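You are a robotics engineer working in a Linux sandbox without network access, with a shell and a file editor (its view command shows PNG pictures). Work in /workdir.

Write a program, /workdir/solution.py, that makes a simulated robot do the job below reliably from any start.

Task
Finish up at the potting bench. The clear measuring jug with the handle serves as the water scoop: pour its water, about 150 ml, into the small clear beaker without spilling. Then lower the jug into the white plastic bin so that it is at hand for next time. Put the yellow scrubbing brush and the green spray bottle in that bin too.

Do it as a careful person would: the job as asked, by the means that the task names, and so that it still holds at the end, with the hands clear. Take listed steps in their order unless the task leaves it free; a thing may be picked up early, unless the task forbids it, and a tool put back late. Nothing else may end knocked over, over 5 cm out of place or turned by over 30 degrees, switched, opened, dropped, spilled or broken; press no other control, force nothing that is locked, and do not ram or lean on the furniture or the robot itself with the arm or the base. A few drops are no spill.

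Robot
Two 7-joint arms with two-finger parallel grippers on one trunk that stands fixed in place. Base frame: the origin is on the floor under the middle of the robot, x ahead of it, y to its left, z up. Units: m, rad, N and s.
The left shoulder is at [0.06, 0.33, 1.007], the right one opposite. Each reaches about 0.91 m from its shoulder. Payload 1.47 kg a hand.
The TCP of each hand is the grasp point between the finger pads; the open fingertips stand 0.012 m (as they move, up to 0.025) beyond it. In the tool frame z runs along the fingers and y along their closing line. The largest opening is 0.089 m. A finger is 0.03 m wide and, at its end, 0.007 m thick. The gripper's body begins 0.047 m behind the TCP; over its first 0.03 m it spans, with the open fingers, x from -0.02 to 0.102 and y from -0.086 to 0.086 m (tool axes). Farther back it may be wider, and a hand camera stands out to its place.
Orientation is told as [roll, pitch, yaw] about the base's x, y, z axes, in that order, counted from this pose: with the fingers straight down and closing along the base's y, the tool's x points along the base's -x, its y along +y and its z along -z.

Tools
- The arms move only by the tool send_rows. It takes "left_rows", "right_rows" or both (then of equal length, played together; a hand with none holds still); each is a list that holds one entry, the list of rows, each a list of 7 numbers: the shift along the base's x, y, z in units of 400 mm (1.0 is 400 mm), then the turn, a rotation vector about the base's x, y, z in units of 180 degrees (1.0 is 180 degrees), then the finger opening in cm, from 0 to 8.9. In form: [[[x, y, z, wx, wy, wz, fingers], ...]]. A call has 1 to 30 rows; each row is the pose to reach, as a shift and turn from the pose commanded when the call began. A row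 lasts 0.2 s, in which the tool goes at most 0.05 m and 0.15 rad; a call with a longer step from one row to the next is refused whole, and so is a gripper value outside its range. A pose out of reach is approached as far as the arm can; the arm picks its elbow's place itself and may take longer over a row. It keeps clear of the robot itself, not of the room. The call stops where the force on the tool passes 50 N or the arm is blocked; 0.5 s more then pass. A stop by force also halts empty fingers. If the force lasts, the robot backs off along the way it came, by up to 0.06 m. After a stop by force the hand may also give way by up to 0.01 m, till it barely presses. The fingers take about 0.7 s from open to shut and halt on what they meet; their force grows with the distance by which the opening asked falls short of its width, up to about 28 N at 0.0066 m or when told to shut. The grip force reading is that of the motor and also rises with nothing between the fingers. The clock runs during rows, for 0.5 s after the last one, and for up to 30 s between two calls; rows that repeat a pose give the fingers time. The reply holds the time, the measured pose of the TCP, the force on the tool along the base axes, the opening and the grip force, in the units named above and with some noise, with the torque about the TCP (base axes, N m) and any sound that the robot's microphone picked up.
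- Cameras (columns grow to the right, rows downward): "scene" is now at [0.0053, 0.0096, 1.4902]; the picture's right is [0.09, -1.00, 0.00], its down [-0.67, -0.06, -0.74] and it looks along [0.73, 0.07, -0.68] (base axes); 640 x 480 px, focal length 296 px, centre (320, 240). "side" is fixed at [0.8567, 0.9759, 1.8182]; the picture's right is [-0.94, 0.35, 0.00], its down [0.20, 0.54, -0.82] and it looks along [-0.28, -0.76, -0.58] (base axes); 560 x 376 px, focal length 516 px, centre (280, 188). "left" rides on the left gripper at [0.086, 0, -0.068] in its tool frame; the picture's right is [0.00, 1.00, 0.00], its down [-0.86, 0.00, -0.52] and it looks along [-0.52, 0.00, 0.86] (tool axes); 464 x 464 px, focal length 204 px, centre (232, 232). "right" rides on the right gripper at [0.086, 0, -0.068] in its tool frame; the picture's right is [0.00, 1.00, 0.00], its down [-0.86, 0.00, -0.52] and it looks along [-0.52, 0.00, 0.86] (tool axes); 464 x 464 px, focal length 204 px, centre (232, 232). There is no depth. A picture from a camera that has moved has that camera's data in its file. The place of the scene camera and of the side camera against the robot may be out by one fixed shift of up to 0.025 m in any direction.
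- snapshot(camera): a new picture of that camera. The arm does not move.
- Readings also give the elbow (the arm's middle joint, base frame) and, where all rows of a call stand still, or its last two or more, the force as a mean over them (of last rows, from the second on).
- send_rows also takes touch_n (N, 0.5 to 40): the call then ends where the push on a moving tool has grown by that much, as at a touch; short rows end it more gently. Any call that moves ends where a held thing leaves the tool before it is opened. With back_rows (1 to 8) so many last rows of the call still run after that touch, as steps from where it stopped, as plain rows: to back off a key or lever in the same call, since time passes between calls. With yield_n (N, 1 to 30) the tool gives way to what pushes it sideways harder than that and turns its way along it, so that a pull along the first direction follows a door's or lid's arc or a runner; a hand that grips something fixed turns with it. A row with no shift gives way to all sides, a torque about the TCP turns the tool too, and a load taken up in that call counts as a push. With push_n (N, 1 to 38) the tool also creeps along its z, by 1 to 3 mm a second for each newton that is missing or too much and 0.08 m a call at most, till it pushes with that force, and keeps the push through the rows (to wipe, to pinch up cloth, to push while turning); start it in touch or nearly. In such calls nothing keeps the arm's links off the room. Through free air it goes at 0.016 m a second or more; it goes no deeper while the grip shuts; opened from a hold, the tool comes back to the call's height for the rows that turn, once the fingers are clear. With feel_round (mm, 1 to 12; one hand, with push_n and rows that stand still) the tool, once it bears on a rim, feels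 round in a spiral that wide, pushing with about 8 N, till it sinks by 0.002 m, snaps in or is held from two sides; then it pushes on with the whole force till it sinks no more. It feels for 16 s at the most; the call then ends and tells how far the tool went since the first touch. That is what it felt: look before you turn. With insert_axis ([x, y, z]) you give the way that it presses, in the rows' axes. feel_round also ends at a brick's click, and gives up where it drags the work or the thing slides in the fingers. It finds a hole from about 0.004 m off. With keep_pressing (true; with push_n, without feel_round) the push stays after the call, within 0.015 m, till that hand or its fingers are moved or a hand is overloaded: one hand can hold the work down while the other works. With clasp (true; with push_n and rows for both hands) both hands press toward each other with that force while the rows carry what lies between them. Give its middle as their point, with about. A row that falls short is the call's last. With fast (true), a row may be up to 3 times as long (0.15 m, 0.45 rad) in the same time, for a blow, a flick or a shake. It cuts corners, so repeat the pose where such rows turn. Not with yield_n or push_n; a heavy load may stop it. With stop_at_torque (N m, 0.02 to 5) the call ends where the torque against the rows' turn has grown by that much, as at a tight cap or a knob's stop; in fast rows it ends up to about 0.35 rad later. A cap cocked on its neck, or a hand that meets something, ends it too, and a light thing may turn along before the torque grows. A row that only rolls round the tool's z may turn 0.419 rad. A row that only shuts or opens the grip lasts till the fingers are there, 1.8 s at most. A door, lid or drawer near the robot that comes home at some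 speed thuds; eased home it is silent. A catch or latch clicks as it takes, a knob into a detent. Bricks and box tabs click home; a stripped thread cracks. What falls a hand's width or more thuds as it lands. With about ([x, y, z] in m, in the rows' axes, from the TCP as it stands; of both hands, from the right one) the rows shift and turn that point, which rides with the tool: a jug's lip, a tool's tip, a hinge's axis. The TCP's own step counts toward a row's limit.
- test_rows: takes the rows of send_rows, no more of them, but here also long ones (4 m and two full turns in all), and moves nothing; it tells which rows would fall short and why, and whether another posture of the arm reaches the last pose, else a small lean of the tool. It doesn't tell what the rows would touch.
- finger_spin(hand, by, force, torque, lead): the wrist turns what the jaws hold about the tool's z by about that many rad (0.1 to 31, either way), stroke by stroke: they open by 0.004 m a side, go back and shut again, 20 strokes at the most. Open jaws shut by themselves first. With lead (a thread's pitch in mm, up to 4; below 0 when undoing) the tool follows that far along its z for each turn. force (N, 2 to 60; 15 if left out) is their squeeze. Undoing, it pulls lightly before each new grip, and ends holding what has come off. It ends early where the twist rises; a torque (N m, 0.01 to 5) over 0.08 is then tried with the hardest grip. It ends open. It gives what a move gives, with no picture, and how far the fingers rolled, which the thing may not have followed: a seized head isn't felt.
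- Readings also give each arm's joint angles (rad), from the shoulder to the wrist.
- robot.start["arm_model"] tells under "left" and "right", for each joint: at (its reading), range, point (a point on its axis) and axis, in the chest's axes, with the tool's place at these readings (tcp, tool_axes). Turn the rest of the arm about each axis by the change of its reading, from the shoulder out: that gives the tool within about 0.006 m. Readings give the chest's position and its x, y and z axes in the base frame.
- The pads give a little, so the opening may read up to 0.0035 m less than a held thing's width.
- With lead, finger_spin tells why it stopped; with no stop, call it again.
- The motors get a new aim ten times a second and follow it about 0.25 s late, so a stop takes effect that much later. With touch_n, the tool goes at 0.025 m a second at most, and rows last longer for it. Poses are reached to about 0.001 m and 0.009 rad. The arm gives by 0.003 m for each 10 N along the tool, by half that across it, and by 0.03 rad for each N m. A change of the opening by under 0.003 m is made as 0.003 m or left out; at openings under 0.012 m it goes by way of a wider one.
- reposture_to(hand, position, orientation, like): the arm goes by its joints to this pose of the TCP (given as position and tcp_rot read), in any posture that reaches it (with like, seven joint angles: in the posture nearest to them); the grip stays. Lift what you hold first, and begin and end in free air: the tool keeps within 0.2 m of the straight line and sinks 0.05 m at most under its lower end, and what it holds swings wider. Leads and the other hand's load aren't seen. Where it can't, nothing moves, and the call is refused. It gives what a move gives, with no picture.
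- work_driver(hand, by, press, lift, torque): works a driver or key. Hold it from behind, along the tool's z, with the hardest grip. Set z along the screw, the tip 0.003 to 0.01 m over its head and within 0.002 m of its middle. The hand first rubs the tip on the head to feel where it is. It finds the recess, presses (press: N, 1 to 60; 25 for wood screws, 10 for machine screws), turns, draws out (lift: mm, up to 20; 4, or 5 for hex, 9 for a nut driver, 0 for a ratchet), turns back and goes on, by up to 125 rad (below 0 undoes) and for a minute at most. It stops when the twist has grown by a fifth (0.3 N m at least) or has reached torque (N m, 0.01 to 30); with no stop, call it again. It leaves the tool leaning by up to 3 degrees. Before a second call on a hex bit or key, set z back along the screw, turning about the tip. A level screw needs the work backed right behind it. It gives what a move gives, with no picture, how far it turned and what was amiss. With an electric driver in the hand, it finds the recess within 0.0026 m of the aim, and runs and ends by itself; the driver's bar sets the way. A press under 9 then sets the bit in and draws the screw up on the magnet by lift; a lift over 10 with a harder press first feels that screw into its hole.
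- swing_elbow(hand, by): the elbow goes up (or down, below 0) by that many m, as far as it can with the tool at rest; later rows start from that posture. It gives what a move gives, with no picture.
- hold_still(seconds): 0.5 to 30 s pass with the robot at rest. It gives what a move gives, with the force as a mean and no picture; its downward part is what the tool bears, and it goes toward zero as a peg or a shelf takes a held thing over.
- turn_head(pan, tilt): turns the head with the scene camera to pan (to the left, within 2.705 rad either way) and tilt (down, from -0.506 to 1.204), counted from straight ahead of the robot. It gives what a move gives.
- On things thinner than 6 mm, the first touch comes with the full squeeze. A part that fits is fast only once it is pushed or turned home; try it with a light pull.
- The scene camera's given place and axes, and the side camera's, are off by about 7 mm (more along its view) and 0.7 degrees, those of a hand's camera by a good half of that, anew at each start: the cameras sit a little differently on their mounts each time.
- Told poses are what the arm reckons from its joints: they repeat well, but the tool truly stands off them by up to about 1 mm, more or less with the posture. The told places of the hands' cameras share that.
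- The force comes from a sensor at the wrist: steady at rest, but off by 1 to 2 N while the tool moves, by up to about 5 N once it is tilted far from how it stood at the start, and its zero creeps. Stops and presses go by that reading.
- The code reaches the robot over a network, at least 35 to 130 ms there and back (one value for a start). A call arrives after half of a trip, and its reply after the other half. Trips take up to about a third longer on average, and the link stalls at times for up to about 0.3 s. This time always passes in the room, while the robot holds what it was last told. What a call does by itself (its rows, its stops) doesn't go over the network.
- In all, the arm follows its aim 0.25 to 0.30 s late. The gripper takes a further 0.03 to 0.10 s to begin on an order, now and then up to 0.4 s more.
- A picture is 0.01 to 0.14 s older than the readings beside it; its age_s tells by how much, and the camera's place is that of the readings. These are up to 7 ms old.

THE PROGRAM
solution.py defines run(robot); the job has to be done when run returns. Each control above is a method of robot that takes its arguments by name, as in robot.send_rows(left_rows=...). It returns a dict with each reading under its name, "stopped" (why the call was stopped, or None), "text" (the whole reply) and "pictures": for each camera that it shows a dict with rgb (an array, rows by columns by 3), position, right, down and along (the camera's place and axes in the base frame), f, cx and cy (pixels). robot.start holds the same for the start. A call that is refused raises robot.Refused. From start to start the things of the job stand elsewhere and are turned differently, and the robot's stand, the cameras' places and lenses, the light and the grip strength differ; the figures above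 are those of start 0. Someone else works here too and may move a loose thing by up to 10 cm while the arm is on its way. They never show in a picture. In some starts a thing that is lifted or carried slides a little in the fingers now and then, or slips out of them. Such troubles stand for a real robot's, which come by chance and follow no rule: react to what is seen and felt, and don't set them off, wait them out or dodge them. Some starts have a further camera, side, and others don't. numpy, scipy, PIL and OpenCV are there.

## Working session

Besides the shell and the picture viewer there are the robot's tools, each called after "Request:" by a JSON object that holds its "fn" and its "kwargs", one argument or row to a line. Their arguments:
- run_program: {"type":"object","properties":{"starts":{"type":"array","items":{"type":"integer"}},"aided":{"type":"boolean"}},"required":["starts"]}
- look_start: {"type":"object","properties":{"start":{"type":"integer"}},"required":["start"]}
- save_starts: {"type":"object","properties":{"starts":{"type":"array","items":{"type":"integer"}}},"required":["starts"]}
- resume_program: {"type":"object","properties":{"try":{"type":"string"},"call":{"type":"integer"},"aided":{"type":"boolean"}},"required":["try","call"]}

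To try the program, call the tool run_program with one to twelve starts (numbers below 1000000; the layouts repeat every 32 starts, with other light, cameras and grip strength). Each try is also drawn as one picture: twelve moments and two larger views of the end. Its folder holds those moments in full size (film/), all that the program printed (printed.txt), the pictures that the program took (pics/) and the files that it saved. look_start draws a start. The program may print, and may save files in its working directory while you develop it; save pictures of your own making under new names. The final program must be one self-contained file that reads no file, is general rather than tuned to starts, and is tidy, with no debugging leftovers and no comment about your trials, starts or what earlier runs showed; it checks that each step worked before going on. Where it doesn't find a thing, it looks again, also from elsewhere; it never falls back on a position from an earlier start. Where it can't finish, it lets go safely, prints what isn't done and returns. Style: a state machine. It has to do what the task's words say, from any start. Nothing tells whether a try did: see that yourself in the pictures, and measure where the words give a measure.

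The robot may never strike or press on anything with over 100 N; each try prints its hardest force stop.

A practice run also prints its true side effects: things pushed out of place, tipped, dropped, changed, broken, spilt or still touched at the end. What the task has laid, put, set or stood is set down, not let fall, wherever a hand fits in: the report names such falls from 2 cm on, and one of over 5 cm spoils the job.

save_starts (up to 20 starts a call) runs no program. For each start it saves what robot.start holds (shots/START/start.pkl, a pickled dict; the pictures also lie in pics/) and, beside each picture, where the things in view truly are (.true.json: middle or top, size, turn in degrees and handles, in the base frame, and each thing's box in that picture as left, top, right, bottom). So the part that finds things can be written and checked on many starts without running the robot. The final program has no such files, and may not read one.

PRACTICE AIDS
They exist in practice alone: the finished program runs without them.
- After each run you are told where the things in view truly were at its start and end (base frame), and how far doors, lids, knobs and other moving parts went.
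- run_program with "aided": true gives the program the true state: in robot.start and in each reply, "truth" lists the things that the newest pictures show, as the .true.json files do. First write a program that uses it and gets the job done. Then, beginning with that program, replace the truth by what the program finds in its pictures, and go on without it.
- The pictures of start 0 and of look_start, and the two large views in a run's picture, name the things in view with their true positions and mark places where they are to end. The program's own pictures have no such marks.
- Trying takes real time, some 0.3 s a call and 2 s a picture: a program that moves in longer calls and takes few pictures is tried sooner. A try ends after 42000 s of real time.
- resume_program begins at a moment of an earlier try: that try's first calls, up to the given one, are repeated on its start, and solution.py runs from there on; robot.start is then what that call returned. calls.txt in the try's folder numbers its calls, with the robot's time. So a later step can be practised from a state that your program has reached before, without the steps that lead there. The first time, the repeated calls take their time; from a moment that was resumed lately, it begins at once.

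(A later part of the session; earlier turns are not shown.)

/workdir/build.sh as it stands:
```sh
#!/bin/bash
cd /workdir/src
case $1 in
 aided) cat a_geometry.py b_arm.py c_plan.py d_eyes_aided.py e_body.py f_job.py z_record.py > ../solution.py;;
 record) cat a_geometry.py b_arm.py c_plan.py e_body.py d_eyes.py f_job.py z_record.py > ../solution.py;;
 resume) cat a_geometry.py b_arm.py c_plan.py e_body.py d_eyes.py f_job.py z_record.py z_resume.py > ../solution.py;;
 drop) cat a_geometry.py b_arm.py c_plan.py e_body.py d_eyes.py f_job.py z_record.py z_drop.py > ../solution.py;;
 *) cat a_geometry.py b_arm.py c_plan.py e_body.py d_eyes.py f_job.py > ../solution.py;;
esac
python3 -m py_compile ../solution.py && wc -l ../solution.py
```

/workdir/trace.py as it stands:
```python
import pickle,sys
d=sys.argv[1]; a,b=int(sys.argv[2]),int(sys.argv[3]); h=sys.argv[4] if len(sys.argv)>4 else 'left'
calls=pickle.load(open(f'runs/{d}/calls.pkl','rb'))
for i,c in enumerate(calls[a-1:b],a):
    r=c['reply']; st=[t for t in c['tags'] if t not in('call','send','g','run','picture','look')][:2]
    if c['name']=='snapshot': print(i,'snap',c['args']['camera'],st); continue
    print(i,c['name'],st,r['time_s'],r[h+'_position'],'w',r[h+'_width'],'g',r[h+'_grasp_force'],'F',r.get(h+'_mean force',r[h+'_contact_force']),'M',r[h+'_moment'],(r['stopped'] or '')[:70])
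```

Request:
{"fn": "resume_program", "kwargs": {
  "try": "017_start25",
  "call": 224,
  "aided": true
}}

```text
start 25: the program ran to its end; ended at 597 s after 73 calls; force stops 0; side effects: linen basket was pushed out of place; picture: runs/021_start25/film.png
truly, at the start (base frame, m): measuring jug middle [0.489, 0.347, 0.972], turned 135.0 degrees; lab beaker middle [0.389, -0.089, 0.947], turned -115.0 degrees; linen basket middle [0.696, -0.057, 0.95], turned 0.0 degrees; bench brush middle [0.554, -0.363, 0.942], turned 120.0 degrees; plant mister middle [0.795, 0.357, 1.012], turned -41.0 degrees
truly, at the end (base frame, m): measuring jug middle [0.294, 0.332, 0.048], turned -23.0 degrees; lab beaker middle [0.389, -0.089, 0.947], turned -115.0 degrees; linen basket middle [0.613, -0.051, 0.95], turned 12.0 degrees; bench brush middle [0.637, -0.283, 0.926], turned 172.0 degrees; plant mister middle [0.539, 0.037, 1.016], turned 133.0 degrees; plant mister trigger middle [0.56, 0.014, 1.084], turned to -0.0 degrees (shut 0.0, open 20.0)
truly, parts that move: plant mister trigger turns from 0 (shut) to 20 (open) degrees: -0 at the start, -0 to -0 on the way, -0 at the end
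resumed /workdir/runs/017_start25
Done: the water is in the beaker; the jug, the brush and the spray bottle are in the bin.
```

View /workdir/runs/021_start25/film.png

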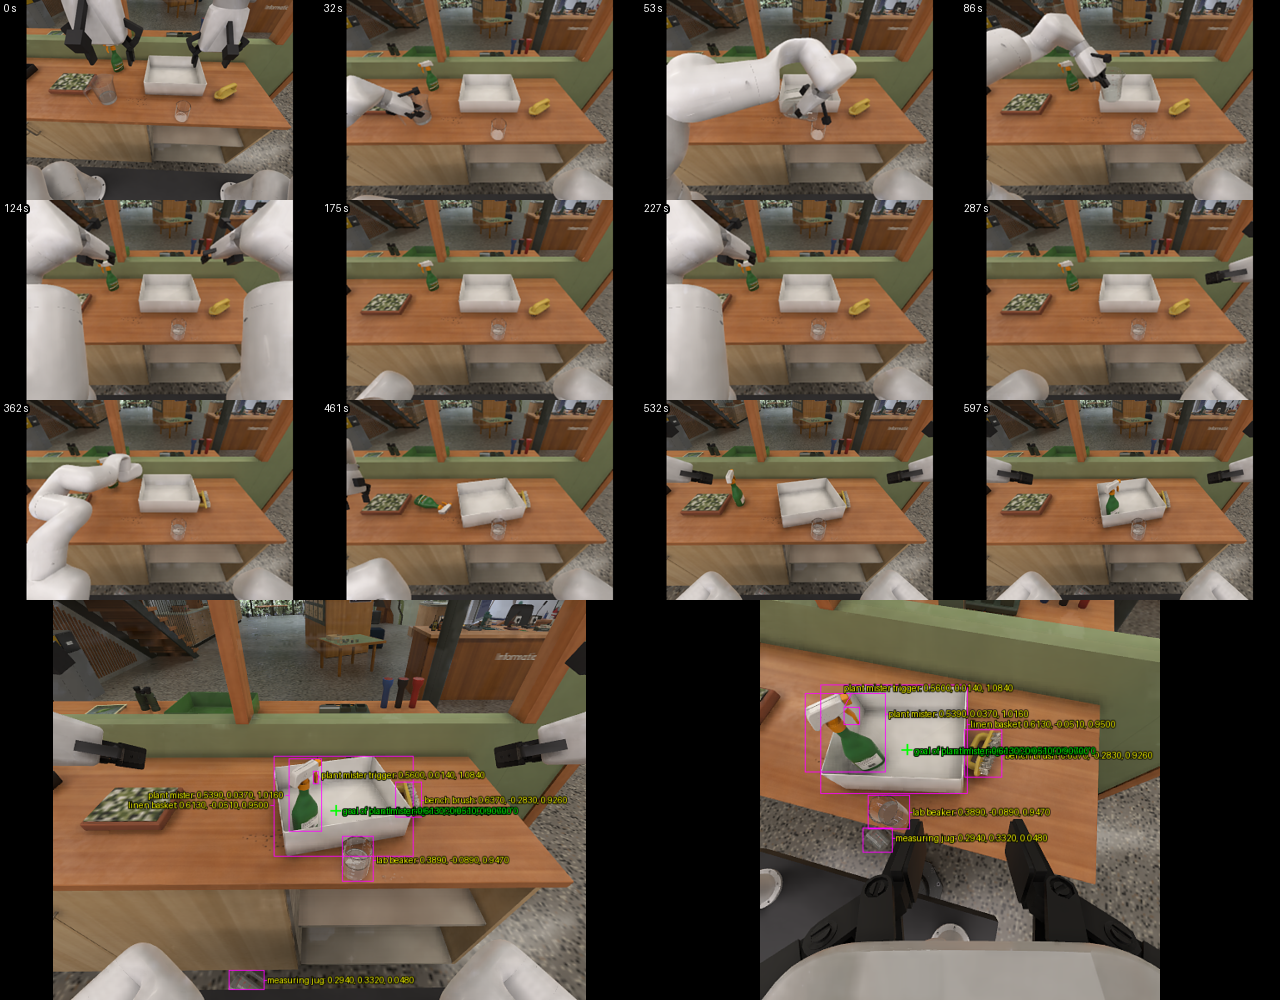

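```bash
cd /workdir && export OMP_NUM_THREADS=1 && timeout 200 python3 story.py 021_start25 2>&1 | cut -c1-250; timeout 200 python3 trace.py 021_start25 12 36 left 2>&1 | cut -c1-200
```

```text
== 021_start25
 sv
 9 bottle l true [0.61, 0.3, 0.92] tilt 95 err 2/2: ap tk SU sd cp sv
 37 bottle l true [0.65, 0.4, 1.01] tilt 0 err 4/0: ap tk di br sd cp sv
  END jug [0.29, 0.33, 0.05] tilt 86; brush [0.64, -0.28, 0.93] tilt 106; bottle [0.54, 0.04, 1.02] tilt 0;
12 reposture_to ['swing', 'swing_to'] 493.6 [0.5809, 0.2423, 1.0552] w 0.0464 g 0.1 F [0.1, -0.3, 0.4] M [0.01, 0.01, -0.02] 
13 snap left ['approach', '<module>']
14 send_rows ['follow', 'approach'] 496.0 [0.5802, 0.252, 0.986] w 0.0464 g 0.1 F [0.0, -0.3, 0.5] M [0.01, -0.02, -0.01] 
15 snap left ['approach', '<module>']
16 send_rows ['follow', 'take'] 500.7 [0.5817, 0.2603, 0.9272] w 0.0464 g 0.0 F [-0.1, -0.3, 0.0] M [0.02, -0.04, 0.0] 
17 hold_still ['load', 'take'] 502.3 [0.5818, 0.2603, 0.9276] w 0.0464 g 0.1 F [-0.03, -0.35, 0.08] M [0.03, -0.03, 0.0] 
18 send_rows ['set_fingers', 'take'] 503.5 [0.5818, 0.2603, 0.9276] w 0.0327 g 25.7 F [-0.09, -0.43, 0.14] M [0.05, -0.04, 0.0] 
19 hold_still ['set_fingers', 'take'] 504.5 [0.5818, 0.2603, 0.9276] w 0.0327 g 26.2 F [-0.24, -0.54, 0.16] M [0.04, -0.02, 0.0] 
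20 snap left ['check_hold', 'take']
21 send_rows ['follow', 'stand_up'] 509.6 [0.6268, 0.2984, 1.0327] w 0.0327 g 25.8 F [-0.1, -0.7, -2.6] M [0.0, 0.01, 0.03] 
22 send_rows ['follow', 'stand_up'] 514.2 [0.6346, 0.4193, 1.061] w 0.0327 g 26.0 F [-0.4, -0.3, -5.1] M [0.11, 0.03, 0.04] 
23 hold_still ['load', 'lower_until_borne'] 515.7 [0.6347, 0.4195, 1.0606] w 0.0327 g 25.6 F [-0.27, -0.32, -5.07] M [0.11, 0.03, 0.03] 
24 send_rows ['lower_until_borne', 'set_down'] 516.9 [0.6349, 0.4197, 1.0596] w 0.0327 g 26.3 F [0.1, -0.2, -3.3] M [0.11, 0.01, 0.02] stopped in row 3 (left hand): the force on the tool changed by as
25 send_rows ['lower_until_borne', 'set_down'] 517.7 [0.635, 0.4196, 1.0596] w 0.0327 g 26.0 F [-0.2, -0.3, -1.2] M [0.14, 0.06, 0.02] 
26 hold_still ['load', 'lower_until_borne'] 519.2 [0.635, 0.4196, 1.0596] w 0.0327 g 26.3 F [-0.05, -0.34, -0.27] M [0.13, 0.05, 0.03] 
27 send_rows ['set_fingers', 'open_and_leave'] 521.0 [0.635, 0.4197, 1.0597] w 0.046 g 0.2 F [-0.1, -0.43, -0.27] M [0.06, 0.01, 0.01] 
28 hold_still ['set_fingers', 'open_and_leave'] 522.1 [0.635, 0.4197, 1.0596] w 0.046 g 0.1 F [-0.07, -0.42, 0.27] M [0.05, 0.01, 0.02] 
29 send_rows ['follow', 'draw_back'] 524.5 [0.6136, 0.5471, 1.0582] w 0.046 g 0.1 F [0.1, -0.1, 0.3] M [0.06, 0.01, -0.02] 
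30 snap left ['check_place', '<module>']
31 reposture_to ['swing', 'swing_to'] 527.3 [0.2998, 0.5796, 1.2798] w 0.046 g 0.0 F [-0.1, -0.3, 0.4] M [0.02, 0.02, 0.0] 
32 send_rows ['follow', 'go_to_lookout'] 529.4 [0.33, 0.3003, 1.29] w 0.046 g 0.1 F [0.0, -0.3, 0.4] M [0.0, 0.06, -0.02] 
33 send_rows ['follow', 'go_to_lookout'] 532.2 [0.3301, 0.3007, 1.29] w 0.046 g 0.0 F [0.2, -0.8, 0.4] M [0.05, 0.06, 0.03] 
34 snap left ['look_for', 'survey']
35 snap right ['look_for', 'survey']
36 snap scene ['look_for', 'survey']
```

```bash
cd /workdir && export OMP_NUM_THREADS=1 && ./build.sh && (timeout 540 python3 fake.py 1 100 101 102 103 104 105 106 107 108 109 > /tmp/f1.txt 2>&1 & timeout 540 python3 fake.py 1 110 111 112 113 114 115 116 117 118 119 > /tmp/f2.txt 2>&1; wait); cut -c1-330 /tmp/f1.txt /tmp/f2.txt
```

```text
2022 ../solution.py
100 OK [1, 1, 1] [] ['move brush'] 2.3/12(1s) 3.8/7(1s) 2.2/2(0s) calls 87 rows 500 pics 43 8s
101 OK [1, 1, 1] [] [] 1.2/10(7s) 2.9/9(2s) 1.2/1(0s) calls 87 rows 503 pics 42 27s
102 OK [1, 1, 1] [] ['head'] 1.9/11(3s) 2.6/9(2s) 1.3/1(0s) calls 93 rows 507 pics 43 24s
103 OK [2, 1, 1] [] ['slide jug 0.008', 'SLIP jug in bin'] 1.4/10(9s) 0.9/11(2s) 2.8/10(1s) 4.8/5(0s) calls 109 rows 568 pics 54 39s bring: the left hand was stopped: the held thing left the tool.
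104 OK [1, 1, 1] [] ['slide bottle 0.008'] 4.6/12(2s) 2.6/7(1s) 3.0/3(0s) calls 90 rows 522 pics 43 11s
105 OK [2, 1, 1] ['lying jug'] ['slide jug 0.020', 'slide jug 0.008', 'SLIP jug lying in bin', 'move bottle', 'slide bottle 0.008'] 1.0/6(2s) 4.2/6(1s) 1.5/1(0s) calls 108 rows 535 pics 51 31s bring: the right hand was stopped: the held thing left the tool.
106 OK [2, 1, 1] ['lying jug'] ['slide jug 0.008', 'SLIP jug lying in bin', 'move bottle', 'slide brush 0.008'] 1.4/5(3s) 2.0/5(0s) 3.0/3(0s) calls 106 rows 504 pics 50 20s bring: the left hand was stopped: the held thing left the tool.
107 OK [3, 1, 1] [] ['slide jug 0.020', 'SLIP jug'] 2.1/11(1s) 2.5/7(1s) 2.3/2(0s) calls 137 rows 659 pics 67 16s pour: the jug has slid in the fingers. bring_to_beaker: the left hand was stopped: the held thing left the to
108 OK [1, 1, 1] [] ['slide jug 0.008', 'slide jug 0.008', 'slide brush 0.008'] 5.2/10(3s) 1.7/4(1s) 0.9/4(1s) 1.6/2(0s) calls 91 rows 515 pics 46 24s
109 OK [2, 1, 1] [] ['slide jug 0.005', 'SLIP jug in bin', 'head'] 1.3/11(2s) 1.0/10(2s) 4.4/9(1s) 1.2/1(0s) calls 109 rows 554 pics 50 32s bring: the left hand was stopped: the held thing left the tool.
110 OK [1, 1, 1] [] ['slide jug 0.020', 'slide bottle 0.020'] 2.1/8(2s) 1.1/5(0s) 2.8/3(0s) calls 90 rows 487 pics 43 18s
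111 OK [2, 1, 1] [] ['move brush', 'slide jug 0.020', 'head'] 1.0/10(2s) 3.3/8(1s) 1.6/2(0s) calls 111 rows 596 pics 52 22s
112 OK [1, 1, 1] [] ['slide jug 0.005', 'head'] 1.4/11(5s) 3.4/8(1s) 1.4/1(0s) calls 89 rows 505 pics 43 19s
113 OK [1, 1, 1] [] ['slide jug 0.008', 'move bin', 'slide bottle 0.008'] 1.2/10(2s) 1.7/7(2s) 1.5/5(1s) 1.8/2(0s) 1.1/1(0s) calls 93 rows 527 pics 52 22s bring: the bin has been moved.
114 OK [2, 1, 3] [] ['slide jug 0.005', 'slide jug 0.020', 'SPILL 0.037', 'slide jug 0.005', 'SLIP bottle lying'] 1.0/11(4s) 3.9/9(1s) 4.0/4(0s) calls 150 rows 719 pics 66 28s draw_in: the left hand was stopped: the held thing left the tool.
115 OK [2, 1, 1] [] ['move jug', 'SLIP jug'] 1.2/7(2s) 1.9/6(1s) 1.8/2(0s) calls 109 rows 570 pics 50 26s bring_to_beaker: the left hand was stopped: the held thing left the to
116 OK [3, 1, 1] [] ['slide jug 0.020', 'SLIP jug', 'slide brush 0.008', 'move beaker', 'slide bottle 0.005'] 1.1/6(2s) 1.8/5(1s) 1.1/1(0s) 1.0/1(0s) calls 138 rows 644 pics 70 32s pour: the jug has slid in the fingers. pour: the left hand was stopped: the held thing left the tool.
117 OK [2, 1, 1] [] ['SLIP jug', 'slide jug 0.008', 'move bottle', 'slide bottle 0.008'] 1.3/11(2s) 7.5/10(1s) 1.3/1(0s) calls 107 rows 570 pics 50 20s bring_to_beaker: the left hand was stopped: the held thing left the to
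118 OK [1, 1, 1] ['lying bottle'] ['slide bottle 0.020', 'SLIP bottle lying in bin'] 1.6/7(2s) 1.1/5(0s) 1.8/2(0s) 1.1/1(0s) calls 86 rows 464 pics 45 16s bring: the right hand was stopped: the held thing left the tool.
119 OK [1, 1, 1] [] [] 3.5/10(2s) 2.8/6(1s) 2.5/3(0s) calls 88 rows 489 pics 43 14s
```

```bash
cd /workdir && mkdir -p old/v7 && cp src/*.py old/v7/ && ./build.sh record
```

```text
2059 ../solution.py
```

Request:
{"fn": "run_program", "kwargs": {
  "starts": [29,31,5,16,26,1,21,27,35,38,40,13],
  "aided": true
}}

```text
start 29: the program ran to its end; ended at 239 s after 130 calls; force stops 0; side effects: none; picture: runs/022_start29/film.png
truly, at the start (base frame, m): measuring jug middle [0.433, 0.258, 0.972], turned 33.0 degrees; lab beaker middle [0.428, -0.062, 0.947], turned -151.0 degrees; linen basket middle [0.698, -0.1, 0.95], turned -90.0 degrees; bench brush middle [0.564, -0.344, 0.942], turned -29.0 degrees; plant mister middle [0.754, 0.364, 1.012], turned 175.0 degrees
truly, at the end (base frame, m): measuring jug middle [0.654, -0.088, 0.976], turned 90.0 degrees; lab beaker middle [0.428, -0.062, 0.947], turned -151.0 degrees; linen basket middle [0.698, -0.1, 0.95], turned -90.0 degrees; bench brush middle [0.794, -0.148, 0.946], turned 60.0 degrees; plant mister middle [0.768, -0.025, 1.016], turned 149.0 degrees
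truly, parts that move: plant mister trigger turns from 0 (shut) to 20 (open) degrees: -0 at the start, -0 to -0 on the way, -0 at the end
Done: the water is in the beaker; the jug, the brush and the spray bottle are in the bin.

start 31: the program ran to its end; ended at 285 s after 138 calls; force stops 0; side effects: none; picture: runs/022_start31/film.png
truly, at the start (base frame, m): measuring jug middle [0.425, 0.175, 0.972], turned -25.0 degrees; lab beaker middle [0.45, -0.043, 0.947], turned 46.0 degrees; linen basket middle [0.698, -0.1, 0.95], turned -90.0 degrees; bench brush middle [0.415, -0.204, 0.942], turned -170.0 degrees; plant mister middle [0.855, 0.155, 1.012], turned -68.0 degrees
truly, at the end (base frame, m): measuring jug middle [0.642, -0.027, 0.976], turned 145.0 degrees; lab beaker middle [0.45, -0.043, 0.947], turned 46.0 degrees; linen basket middle [0.698, -0.1, 0.95], turned -90.0 degrees; bench brush middle [0.733, -0.143, 0.946], turned 60.0 degrees; plant mister middle [0.593, -0.149, 1.016], turned -96.0 degrees; plant mister trigger middle [0.596, -0.119, 1.084], turned to -0.0 degrees (shut 0.0, open 20.0)
truly, parts that move: plant mister trigger turns from 0 (shut) to 20 (open) degrees: -0 at the start, -0 to -0 on the way, -0 at the end
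Done: the water is in the beaker; the jug, the brush and the spray bottle are in the bin.

start 5: the program ran to its end; ended at 299 s after 151 calls; force stops 0; side effects: none; picture: runs/022_start5/film.png
truly, at the start (base frame, m): measuring jug middle [0.449, 0.123, 0.972], turned 176.0 degrees; lab beaker middle [0.356, -0.064, 0.947], turned 23.0 degrees; linen basket middle [0.683, -0.416, 0.95], turned -1.0 degrees; bench brush middle [0.392, -0.412, 0.942], turned -70.0 degrees; plant mister middle [0.841, -0.033, 1.012], turned 143.0 degrees
truly, at the end (base frame, m): measuring jug middle [0.718, -0.365, 0.976], turned -113.0 degrees; lab beaker middle [0.356, -0.064, 0.947], turned 23.0 degrees; linen basket middle [0.683, -0.416, 0.95], turned -1.0 degrees; bench brush middle [0.656, -0.507, 0.946], turned 179.0 degrees; plant mister middle [0.594, -0.309, 1.016], turned 89.0 degrees; plant mister trigger middle [0.593, -0.34, 1.084], turned to -0.0 degrees (shut 0.0, open 20.0); moss tray middle [0.568, 0.35, 0.918], turned -90.0 degrees
truly, parts that move: plant mister trigger turns from 0 (shut) to 20 (open) degrees: -0 at the start, -0 to -0 on the way, -0 at the end
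Trouble in approach: the brush has been moved.
Done: the water is in the beaker; the jug, the brush and the spray bottle are in the bin.

start 16: the program ran to its end; ended at 246 s after 124 calls; force stops 0; side effects: none; picture: runs/022_start16/film.png
truly, at the start (base frame, m): measuring jug middle [0.445, 0.275, 0.972], turned 68.0 degrees; lab beaker middle [0.405, -0.068, 0.947], turned 40.0 degrees; linen basket middle [0.734, -0.18, 0.95], turned -75.0 degrees; bench brush middle [0.398, -0.276, 0.942], turned 94.0 degrees; plant mister middle [0.705, 0.287, 1.012], turned -12.0 degrees; plant mister trigger middle [0.675, 0.293, 1.08], turned to -0.0 degrees (shut 0.0, open 20.0)
truly, at the end (base frame, m): measuring jug middle [0.647, -0.162, 0.976], turned 137.0 degrees; lab beaker middle [0.405, -0.068, 0.947], turned 40.0 degrees; linen basket middle [0.734, -0.18, 0.95], turned -75.0 degrees; bench brush middle [0.824, -0.227, 0.946], turned -166.0 degrees; plant mister middle [0.837, 0.269, 0.922], turned -88.0 degrees
truly, parts that move: plant mister trigger turns from 0 (shut) to 20 (open) degrees: -0 at the start, -0 to -0 on the way, -0 at the end
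Trouble in bring: the left hand was stopped: stopped in row 11 (left hand): the held thing left the tool; the commanded pose is now the measured one.
Not done: the spray bottle is not in the bin (no hand could take it there).

start 26: the program ran to its end; ended at 286 s after 152 calls; force stops 0; side effects: none; picture: runs/022_start26/film.png
truly, at the start (base frame, m): measuring jug middle [0.46, 0.349, 0.972], turned -46.0 degrees; lab beaker middle [0.484, -0.021, 0.947], turned -167.0 degrees; linen basket middle [0.78, -0.216, 0.95], turned 176.0 degrees; bench brush middle [0.485, -0.197, 0.942], turned 131.0 degrees; plant mister middle [0.653, 0.11, 1.012], turned -53.0 degrees; plant mister trigger middle [0.634, 0.134, 1.08], turned to -0.0 degrees (shut 0.0, open 20.0)
truly, at the end (base frame, m): measuring jug middle [0.748, -0.143, 0.976], turned 144.0 degrees; lab beaker middle [0.484, -0.021, 0.947], turned -167.0 degrees; linen basket middle [0.78, -0.216, 0.95], turned 176.0 degrees; bench brush middle [0.828, -0.293, 0.946], turned 26.0 degrees; plant mister middle [0.7, -0.263, 1.016], turned -96.0 degrees; plant mister trigger middle [0.703, -0.232, 1.084], turned to -0.0 degrees (shut 0.0, open 20.0)
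truly, parts that move: plant mister trigger turns from 0 (shut) to 20 (open) degrees: -0 at the start, -0 to -0 on the way, -0 at the end
refused 53 reposture_to it found no way there; nothing moved
Trouble in approach: the brush has been moved.
Done: the water is in the beaker; the jug, the brush and the spray bottle are in the bin.

start 1: the program ran to its end; ended at 285 s after 162 calls; force stops 0; side effects: none; picture: runs/022_start1/film.png
truly, at the start (base frame, m): measuring jug middle [0.522, 0.221, 0.972], turned -42.0 degrees; lab beaker middle [0.47, -0.03, 0.947], turned -121.0 degrees; linen basket middle [0.751, -0.135, 0.95], turned -94.0 degrees; bench brush middle [0.607, -0.434, 0.942], turned -10.0 degrees; plant mister middle [0.775, 0.194, 1.012], turned -126.0 degrees
truly, at the end (base frame, m): measuring jug middle [0.688, -0.1, 0.976], turned -138.0 degrees; lab beaker middle [0.47, -0.03, 0.947], turned -121.0 degrees; linen basket middle [0.751, -0.135, 0.95], turned -94.0 degrees; bench brush middle [0.826, -0.184, 0.946], turned 26.0 degrees; plant mister middle [0.63, -0.232, 1.016], turned -153.0 degrees; plant mister trigger middle [0.658, -0.218, 1.084], turned to -0.0 degrees (shut 0.0, open 20.0)
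truly, parts that move: plant mister trigger turns from 0 (shut) to 20 (open) degrees: -0 at the start, -0 to -0 on the way, -0 at the end
Trouble in bring: the right hand was stopped: stopped in row 4 (right hand): the held thing left the tool; the commanded pose is now the measured one.
Done: the water is in the beaker; the jug, the brush and the spray bottle are in the bin.

start 21: the program ran to its end; ended at 249 s after 136 calls; force stops 0; side effects: none; picture: runs/022_start21/film.png
truly, at the start (base frame, m): measuring jug middle [0.497, 0.352, 0.972], turned -126.0 degrees; lab beaker middle [0.652, 0.149, 0.947], turned -118.0 degrees; linen basket middle [0.767, -0.106, 0.95], turned 96.0 degrees; bench brush middle [0.521, -0.321, 0.942], turned 87.0 degrees; plant mister middle [0.853, 0.341, 1.012], turned -176.0 degrees
truly, at the end (base frame, m): measuring jug middle [0.684, -0.072, 0.976], turned 124.0 degrees; lab beaker middle [0.652, 0.149, 0.947], turned -118.0 degrees; linen basket middle [0.767, -0.106, 0.95], turned 96.0 degrees; bench brush middle [0.84, -0.165, 0.946], turned 35.0 degrees; plant mister middle [0.846, -0.004, 1.016], turned -171.0 degrees
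truly, parts that move: plant mister trigger turns from 0 (shut) to 20 (open) degrees: -0 at the start, -0 to -0 on the way, -0 at the end
Done: the water is in the beaker; the jug, the brush and the spray bottle are in the bin.

start 27: the program ran to its end; ended at 361 s after 203 calls; force stops 0; side effects: none; picture: runs/022_start27/film.png
truly, at the start (base frame, m): measuring jug middle [0.425, 0.182, 0.972], turned 58.0 degrees; lab beaker middle [0.414, -0.034, 0.947], turned 151.0 degrees; linen basket middle [0.748, -0.229, 0.95], turned -14.0 degrees; bench brush middle [0.453, -0.215, 0.942], turned -12.0 degrees; plant mister middle [0.588, 0.271, 1.012], turned -115.0 degrees; plant mister trigger middle [0.6, 0.299, 1.08], turned to -0.0 degrees (shut 0.0, open 20.0)
truly, at the end (base frame, m): measuring jug middle [0.744, -0.14, 0.976], turned 129.0 degrees; lab beaker middle [0.414, -0.034, 0.947], turned 151.0 degrees; linen basket middle [0.748, -0.229, 0.95], turned -14.0 degrees; bench brush middle [0.749, -0.294, 0.93], turned 17.0 degrees; plant mister middle [0.657, -0.223, 1.016], turned -135.0 degrees; plant mister trigger middle [0.679, -0.201, 1.084], turned to -0.0 degrees (shut 0.0, open 20.0)
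truly, parts that move: plant mister trigger turns from 0 (shut) to 20 (open) degrees: -0 at the start, -0 to -0 on the way, -0 at the end
Trouble in approach: the brush has been moved.
Trouble in bring: the right hand was stopped: stopped in row 6 (right hand): the held thing left the tool; the commanded pose is now the measured one.
Trouble in draw_in: the right hand was stopped: stopped in row 4 (right hand): the held thing left the tool; the commanded pose is now the measured one.
Done: the water is in the beaker; the jug, the brush and the spray bottle are in the bin.

start 35: the program ran to its end; ended at 293 s after 165 calls; force stops 0; side effects: none; picture: runs/022_start35/film.png
truly, at the start (base frame, m): measuring jug middle [0.511, 0.153, 0.972], turned 65.0 degrees; lab beaker middle [0.376, -0.135, 0.947], turned -17.0 degrees; linen basket middle [0.629, -0.205, 0.95], turned 180.0 degrees; bench brush middle [0.38, -0.365, 0.942], turned 66.0 degrees; plant mister middle [0.709, 0.175, 1.012], turned -150.0 degrees
truly, at the end (base frame, m): measuring jug middle [0.616, -0.159, 0.976], turned 88.0 degrees; lab beaker middle [0.376, -0.135, 0.947], turned -17.0 degrees; linen basket middle [0.629, -0.205, 0.95], turned 180.0 degrees; bench brush middle [0.676, -0.3, 0.93], turned -150.0 degrees; plant mister middle [0.718, -0.08, 1.016], turned 174.0 degrees
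truly, parts that move: plant mister trigger turns from 0 (shut) to 20 (open) degrees: -0 at the start, -0 to -0 on the way, -0 at the end
Trouble in bring: the right hand was stopped: stopped in row 6 (right hand): the held thing left the tool; the commanded pose is now the measured one.
Done: the water is in the beaker; the jug, the brush and the spray bottle are in the bin.

start 38: the program ran to its end; ended at 293 s after 152 calls; force stops 0; side effects: none; picture: runs/022_start38/film.png
truly, at the start (base frame, m): measuring jug middle [0.513, 0.162, 0.972], turned -42.0 degrees; lab beaker middle [0.45, -0.045, 0.947], turned 56.0 degrees; linen basket middle [0.717, -0.155, 0.95], turned -8.0 degrees; bench brush middle [0.425, -0.252, 0.942], turned 118.0 degrees; plant mister middle [0.701, 0.148, 1.012], turned 1.0 degrees; plant mister trigger middle [0.67, 0.148, 1.08], turned to -0.0 degrees (shut 0.0, open 20.0)
truly, at the end (base frame, m): measuring jug middle [0.701, -0.211, 0.976], turned -97.0 degrees; lab beaker middle [0.45, -0.045, 0.947], turned 56.0 degrees; linen basket middle [0.717, -0.155, 0.95], turned -8.0 degrees; bench brush middle [0.69, -0.056, 0.946], turned 173.0 degrees; plant mister middle [0.8, -0.145, 1.016], turned -37.0 degrees
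truly, parts that move: plant mister trigger turns from 0 (shut) to 20 (open) degrees: -0 at the start, -0 to -0 on the way, -0 at the end
Trouble in approach: the brush has been moved.
Done: the water is in the beaker; the jug, the brush and the spray bottle are in the bin.

start 40: the program ran to its end; ended at 244 s after 132 calls; force stops 0; side effects: none; picture: runs/022_start40/film.png
truly, at the start (base frame, m): measuring jug middle [0.623, 0.132, 0.972], turned 122.0 degrees; lab beaker middle [0.472, 0.097, 0.947], turned -86.0 degrees; linen basket middle [0.747, -0.243, 0.95], turned 93.0 degrees; bench brush middle [0.408, -0.183, 0.942], turned 136.0 degrees; plant mister middle [0.831, 0.244, 1.012], turned 111.0 degrees
truly, at the end (base frame, m): measuring jug middle [0.691, -0.204, 0.976], turned 137.0 degrees; lab beaker middle [0.472, 0.097, 0.947], turned -86.0 degrees; linen basket middle [0.747, -0.243, 0.95], turned 93.0 degrees; bench brush middle [0.829, -0.319, 0.946], turned -177.0 degrees; plant mister middle [0.635, -0.333, 1.016], turned 65.0 degrees; plant mister trigger middle [0.622, -0.361, 1.084], turned to -0.0 degrees (shut 0.0, open 20.0)
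truly, parts that move: plant mister trigger turns from 0 (shut) to 20 (open) degrees: -0 at the start, -0 to -0 on the way, -0 at the end
Done: the water is in the beaker; the jug, the brush and the spray bottle are in the bin.

start 13: the program ran to its end; ended at 259 s after 131 calls; force stops 0; side effects: none; picture: runs/022_start13/film.png
truly, at the start (base frame, m): measuring jug middle [0.429, 0.185, 0.972], turned -171.0 degrees; lab beaker middle [0.382, 0.053, 0.947], turned 80.0 degrees; linen basket middle [0.698, -0.072, 0.95], turned 92.0 degrees; bench brush middle [0.408, -0.329, 0.942], turned -175.0 degrees; plant mister middle [0.599, 0.173, 1.012], turned -33.0 degrees; plant mister trigger middle [0.573, 0.189, 1.08], turned to -0.0 degrees (shut 0.0, open 20.0)
truly, at the end (base frame, m): measuring jug middle [0.643, -0.022, 0.976], turned 146.0 degrees; lab beaker middle [0.382, 0.053, 0.947], turned 80.0 degrees; linen basket middle [0.698, -0.072, 0.95], turned 92.0 degrees; bench brush middle [0.641, -0.151, 0.946], turned -149.0 degrees; plant mister middle [0.772, 0.011, 1.016], turned -59.0 degrees
truly, parts that move: plant mister trigger turns from 0 (shut) to 20 (open) degrees: -0 at the start, -0 to -0 on the way, -0 at the end
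Done: the water is in the beaker; the jug, the brush and the spray bottle are in the bin.
```

```bash
cd /workdir && export OMP_NUM_THREADS=1 && timeout 400 python3 story.py 022_start16 022_start1 022_start27 022_start35 022_start29 022_start31 022_start21 022_start40 022_start5 022_start26 022_start38 022_start13 2>&1 | cut -c1-230; timeout 100 python3 trace.py 022_start16 96 114 left 2>&1 | cut -c1-200
```

```text
== 022_start16
 sv
 9 jug l true [0.44, 0.28, 0.97] tilt 0 err 2/0: ap tk bb po tb di br sd cp sv
 60 brush r true [0.4, -0.28, 0.94] tilt 0 err 2/0: ap tk di br sd cp sv
 97 bottle l true [0.7, 0.29, 1.01] tilt 0 err 1/0: ap tk di br RE115 sv
  END jug [0.65, -0.16, 0.98] tilt 0; brush [0.82, -0.23, 0.95] tilt 0; bottle [0.84, 0.27, 0.92] tilt 95;
== 022_start1
 sv
 9 jug l true [0.52, 0.22, 0.97] tilt 0 err 4/0: ap tk bb po tb br sd cp sv
 57 brush r true [0.61, -0.43, 0.94] tilt 0 err 5/0: ap tk di br RE75 sv
 85 brush r true [0.59, -0.42, 0.94] tilt 0 err 3/0: ap tk di br sd cp sv
 121 bottle l true [0.78, 0.19, 1.01] tilt 0 err 5/0: ap tk di br sd cp sv
  END jug [0.69, -0.1, 0.98] tilt 0; brush [0.83, -0.18, 0.95] tilt 0; bottle [0.63, -0.23, 1.02] tilt 0;
== 022_start27
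 sv
 9 jug l true [0.42, 0.18, 0.97] tilt 0 err 4/0: ap tk bb po tb di br sd cp sv
 59 brush r true [0.45, -0.22, 0.94] tilt 0 err 3/0: ap RE66 sv
 76 brush r true [0.47, -0.29, 0.94] tilt 0 err 4/0: ap tk di br RE94 sv
 104 brush r true [0.42, -0.19, 0.93] tilt 106 err 7/-2: ap tk di RE122 sv
 132 brush r true [0.45, -0.19, 0.93] tilt 106 err 8/1: ap tk di br sd cp sv
 168 bottle r true [0.59, 0.27, 1.01] tilt 0 err 4/0: ap tk di br sd cp sv
  END jug [0.74, -0.14, 0.98] tilt 0; brush [0.75, -0.29, 0.93] tilt 106; bottle [0.66, -0.22, 1.02] tilt 0;
== 022_start35
 sv
 9 jug l true [0.51, 0.15, 0.97] tilt 0 err 1/0: ap tk bb po tb di br sd cp sv
 64 brush r true [0.38, -0.36, 0.94] tilt 0 err 2/0: ap tk di br RE82 sv
 92 brush r true [0.37, -0.53, 0.93] tilt 106 err 4/1: ap tk di br sd cp sv
 130 bottle l true [0.71, 0.18, 1.01] tilt 0 err 3/0: ap tk di br sd cp sv
  END jug [0.62, -0.16, 0.98] tilt 0; brush [0.68, -0.3, 0.93] tilt 106; bottle [0.72, -0.08, 1.02] tilt 0;
== 022_start29
 sv
 9 jug l true [0.43, 0.26, 0.97] tilt 0 err 3/0: ap tk bb po tb di br sd cp sv
 59 brush r true [0.56, -0.34, 0.94] tilt 0 err 4/0: ap tk di br sd cp sv
 95 bottle l true [0.75, 0.36, 1.01] tilt 0 err 5/0: ap tk di br sd cp sv
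  END jug [0.65, -0.09, 0.98] tilt 0; brush [0.79, -0.15, 0.95] tilt 0; bottle [0.77, -0.02, 1.02] tilt 0;
== 022_start31
 sv
 9 jug l true [0.42, 0.18, 0.97] tilt 0 err 1/0: ap tk bb po tb di br sd cp sv
 64 brush r true [0.42, -0.2, 0.94] tilt 0 err 3/0: ap tk di br sd cp sv
 101 bottle l true [0.86, 0.16, 1.01] tilt 0 err 4/0: ap tk di br sd cp sv
  END jug [0.64, -0.03, 0.98] tilt 0; brush [0.73, -0.14, 0.95] tilt 0; bottle [0.59, -0.15, 1.02] tilt 0;
== 022_start21
 sv
 9 jug l true [0.5, 0.35, 0.97] tilt 0 err 1/0: ap tk bb po tb di br sd cp sv
 60 brush r true [0.52, -0.32, 0.94] tilt 0 err 3/0: ap tk di br sd cp sv
 96 bottle l true [0.85, 0.34, 1.01] tilt 0 err 5/0: ap tk di br sd cp sv
  END jug [0.68, -0.07, 0.98] tilt 0; brush [0.84, -0.16, 0.95] tilt 0; bottle [0.85, -0.0, 1.02] tilt 0;
== 022_start40
 sv
 9 jug l true [0.62, 0.13, 0.97] tilt 0 err 3/0: ap tk bb po tb di br sd cp sv
 59 brush r true [0.41, -0.18, 0.94] tilt 0 err 1/0: ap tk di br sd cp sv
 95 bottle l true [0.83, 0.24, 1.01] tilt 0 err 4/0: ap tk di br sd cp sv
  END jug [0.69, -0.2, 0.98] tilt 0; brush [0.83, -0.32, 0.95] tilt 0; bottle [0.64, -0.33, 1.02] tilt 0;
== 022_start5
 sv
 9 jug r true [0.45, 0.12, 0.97] tilt 0 err 4/0: ap tk bb po tb br sd cp sv
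 62 brush r true [0.39, -0.41, 0.94] tilt 0 err 2/0: ap RE69 sv
 79 brush r true [0.37, -0.49, 0.94] tilt 0 err 3/0: ap tk di br sd cp sv
 115 bottle r true [0.84, -0.03, 1.01] tilt 0 err 3/0: ap tk di br sd cp sv
  END jug [0.72, -0.36, 0.98] tilt 0; brush [0.66, -0.51, 0.95] tilt 0; bottle [0.59, -0.31, 1.02] tilt 0;
== 022_start26
 sv
 9 jug l true [0.46, 0.35, 0.97] tilt 0 err 1/0: ap tk bb po tb di br sd cp sv
 61 brush r true [0.48, -0.2, 0.94] tilt 0 err 5/0: ap RE68 sv
 78 brush r true [0.48, -0.25, 0.94] tilt 0 err 5/0: ap tk di br sd cp sv
 115 bottle r true [0.65, 0.11, 1.01] tilt 0 err 3/0: ap tk di br sd cp sv
  END jug [0.75, -0.14, 0.98] tilt 0; brush [0.83, -0.29, 0.95] tilt 0; bottle [0.7, -0.26, 1.02] tilt 0;
== 022_start38
 sv
 9 jug r true [0.51, 0.16, 0.97] tilt 0 err 5/0: ap tk bb po tb di br sd cp sv
 60 brush r true [0.42, -0.25, 0.94] tilt 0 err 4/0: ap RE67 sv
 77 brush r true [0.44, -0.3, 0.94] tilt 0 err 4/0: ap tk di br sd cp sv
 115 bottle r true [0.7, 0.15, 1.01] tilt 0 err 5/0: ap tk di br sd cp sv
  END jug [0.7, -0.21, 0.98] tilt 0; brush [0.69, -0.06, 0.95] tilt 0; bottle [0.8, -0.14, 1.02] tilt 0;
== 022_start13
 sv
 9 jug l true [0.43, 0.18, 0.97] tilt 0 err 3/0: ap tk bb po tb br sd cp sv
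 60 brush r true [0.41, -0.33, 0.94] tilt 0 err 1/0: ap tk di br sd cp sv
 96 bottle l true [0.6, 0.17, 1.01] tilt 0 err 2/0: ap tk di br sd cp sv
  END jug [0.64, -0.02, 0.98] tilt 0; brush [0.64, -0.15, 0.95] tilt 0; bottle [0.77, 0.01, 1.02] tilt 0;
96 snap scene ['look_for', 'survey']
97 reposture_to ['swing', 'swing_to'] 204.6 [0.3303, 0.301, 1.2907] w 0.0439 g 0.0 F [0.6, 0.1, -0.1] M [-0.01, 0.05, -0.04] 
98 send_rows ['set_fingers', 'approach'] 205.7 [0.3302, 0.301, 1.2908] w 0.0561 g 0.1 F [0.53, 0.13, -0.17] M [-0.01, 0.04, -0.03] 
99 hold_still ['set_fingers', 'approach'] 206.8 [0.3302, 0.301, 1.2908] w 0.0561 g 0.0 F [0.54, 0.13, -0.17] M [-0.01, 0.05, -0.04] 
100 reposture_to ['swing', 'swing_to'] 209.4 [0.5911, 0.3098, 1.1803] w 0.0561 g 0.0 F [0.8, -0.3, 0.1] M [0.03, 0.06, 0.02] 
101 snap left ['approach', '<module>']
102 send_rows ['follow', 'approach'] 211.3 [0.6463, 0.2983, 1.1409] w 0.0561 g 0.1 F [1.0, -0.1, 0.1] M [0.01, 0.06, -0.01] 
103 snap left ['approach', '<module>']
104 send_rows ['follow', 'take'] 215.2 [0.695, 0.2878, 1.106] w 0.0561 g 0.0 F [0.8, -0.1, -0.1] M [0.01, 0.02, -0.01] 
105 hold_still ['load', 'take'] 216.8 [0.6948, 0.2879, 1.1062] w 0.0561 g 0.0 F [0.82, -0.22, -0.18] M [0.01, 0.02, 0.01] 
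106 send_rows ['set_fingers', 'take'] 218.0 [0.6949, 0.2882, 1.1062] w 0.0241 g 28.4 F [0.89, -0.05, -0.1] M [-0.01, 0.02, 0.04] 
107 hold_still ['set_fingers', 'take'] 219.1 [0.6949, 0.2881, 1.1062] w 0.0241 g 27.7 F [0.94, 0.26, 0.13] M [-0.04, 0.03, -0.06] 
108 snap left ['check_hold', 'take']
109 send_rows ['follow', 'take'] 221.0 [0.6952, 0.2883, 1.1306] w 0.0241 g 27.1 F [0.9, -0.1, -5.8] M [0.01, 0.07, -0.03] 
110 hold_still ['load', 'take'] 222.6 [0.6953, 0.2885, 1.1309] w 0.0241 g 27.9 F [0.85, -0.24, -5.4] M [0.03, 0.12, 0.0] 
111 snap left ['check_hold', 'take']
112 send_rows ['follow', 'draw_in'] 226.0 [0.6347, 0.2883, 1.1527] w 0.0241 g 27.4 F [0.8, -0.3, -5.2] M [0.03, 0.13, 0.0] 
113 snap left ['check_hold', 'draw_in']
114 send_rows ['follow', 'bring'] 229.9 [0.6687, 0.1627, 1.248] w 0.0 g 22.3 F [1.0, 0.1, -0.2] M [-0.01, 0.03, -0.07] stopped in row 11 (left hand): the held thing left the tool; the comma
```

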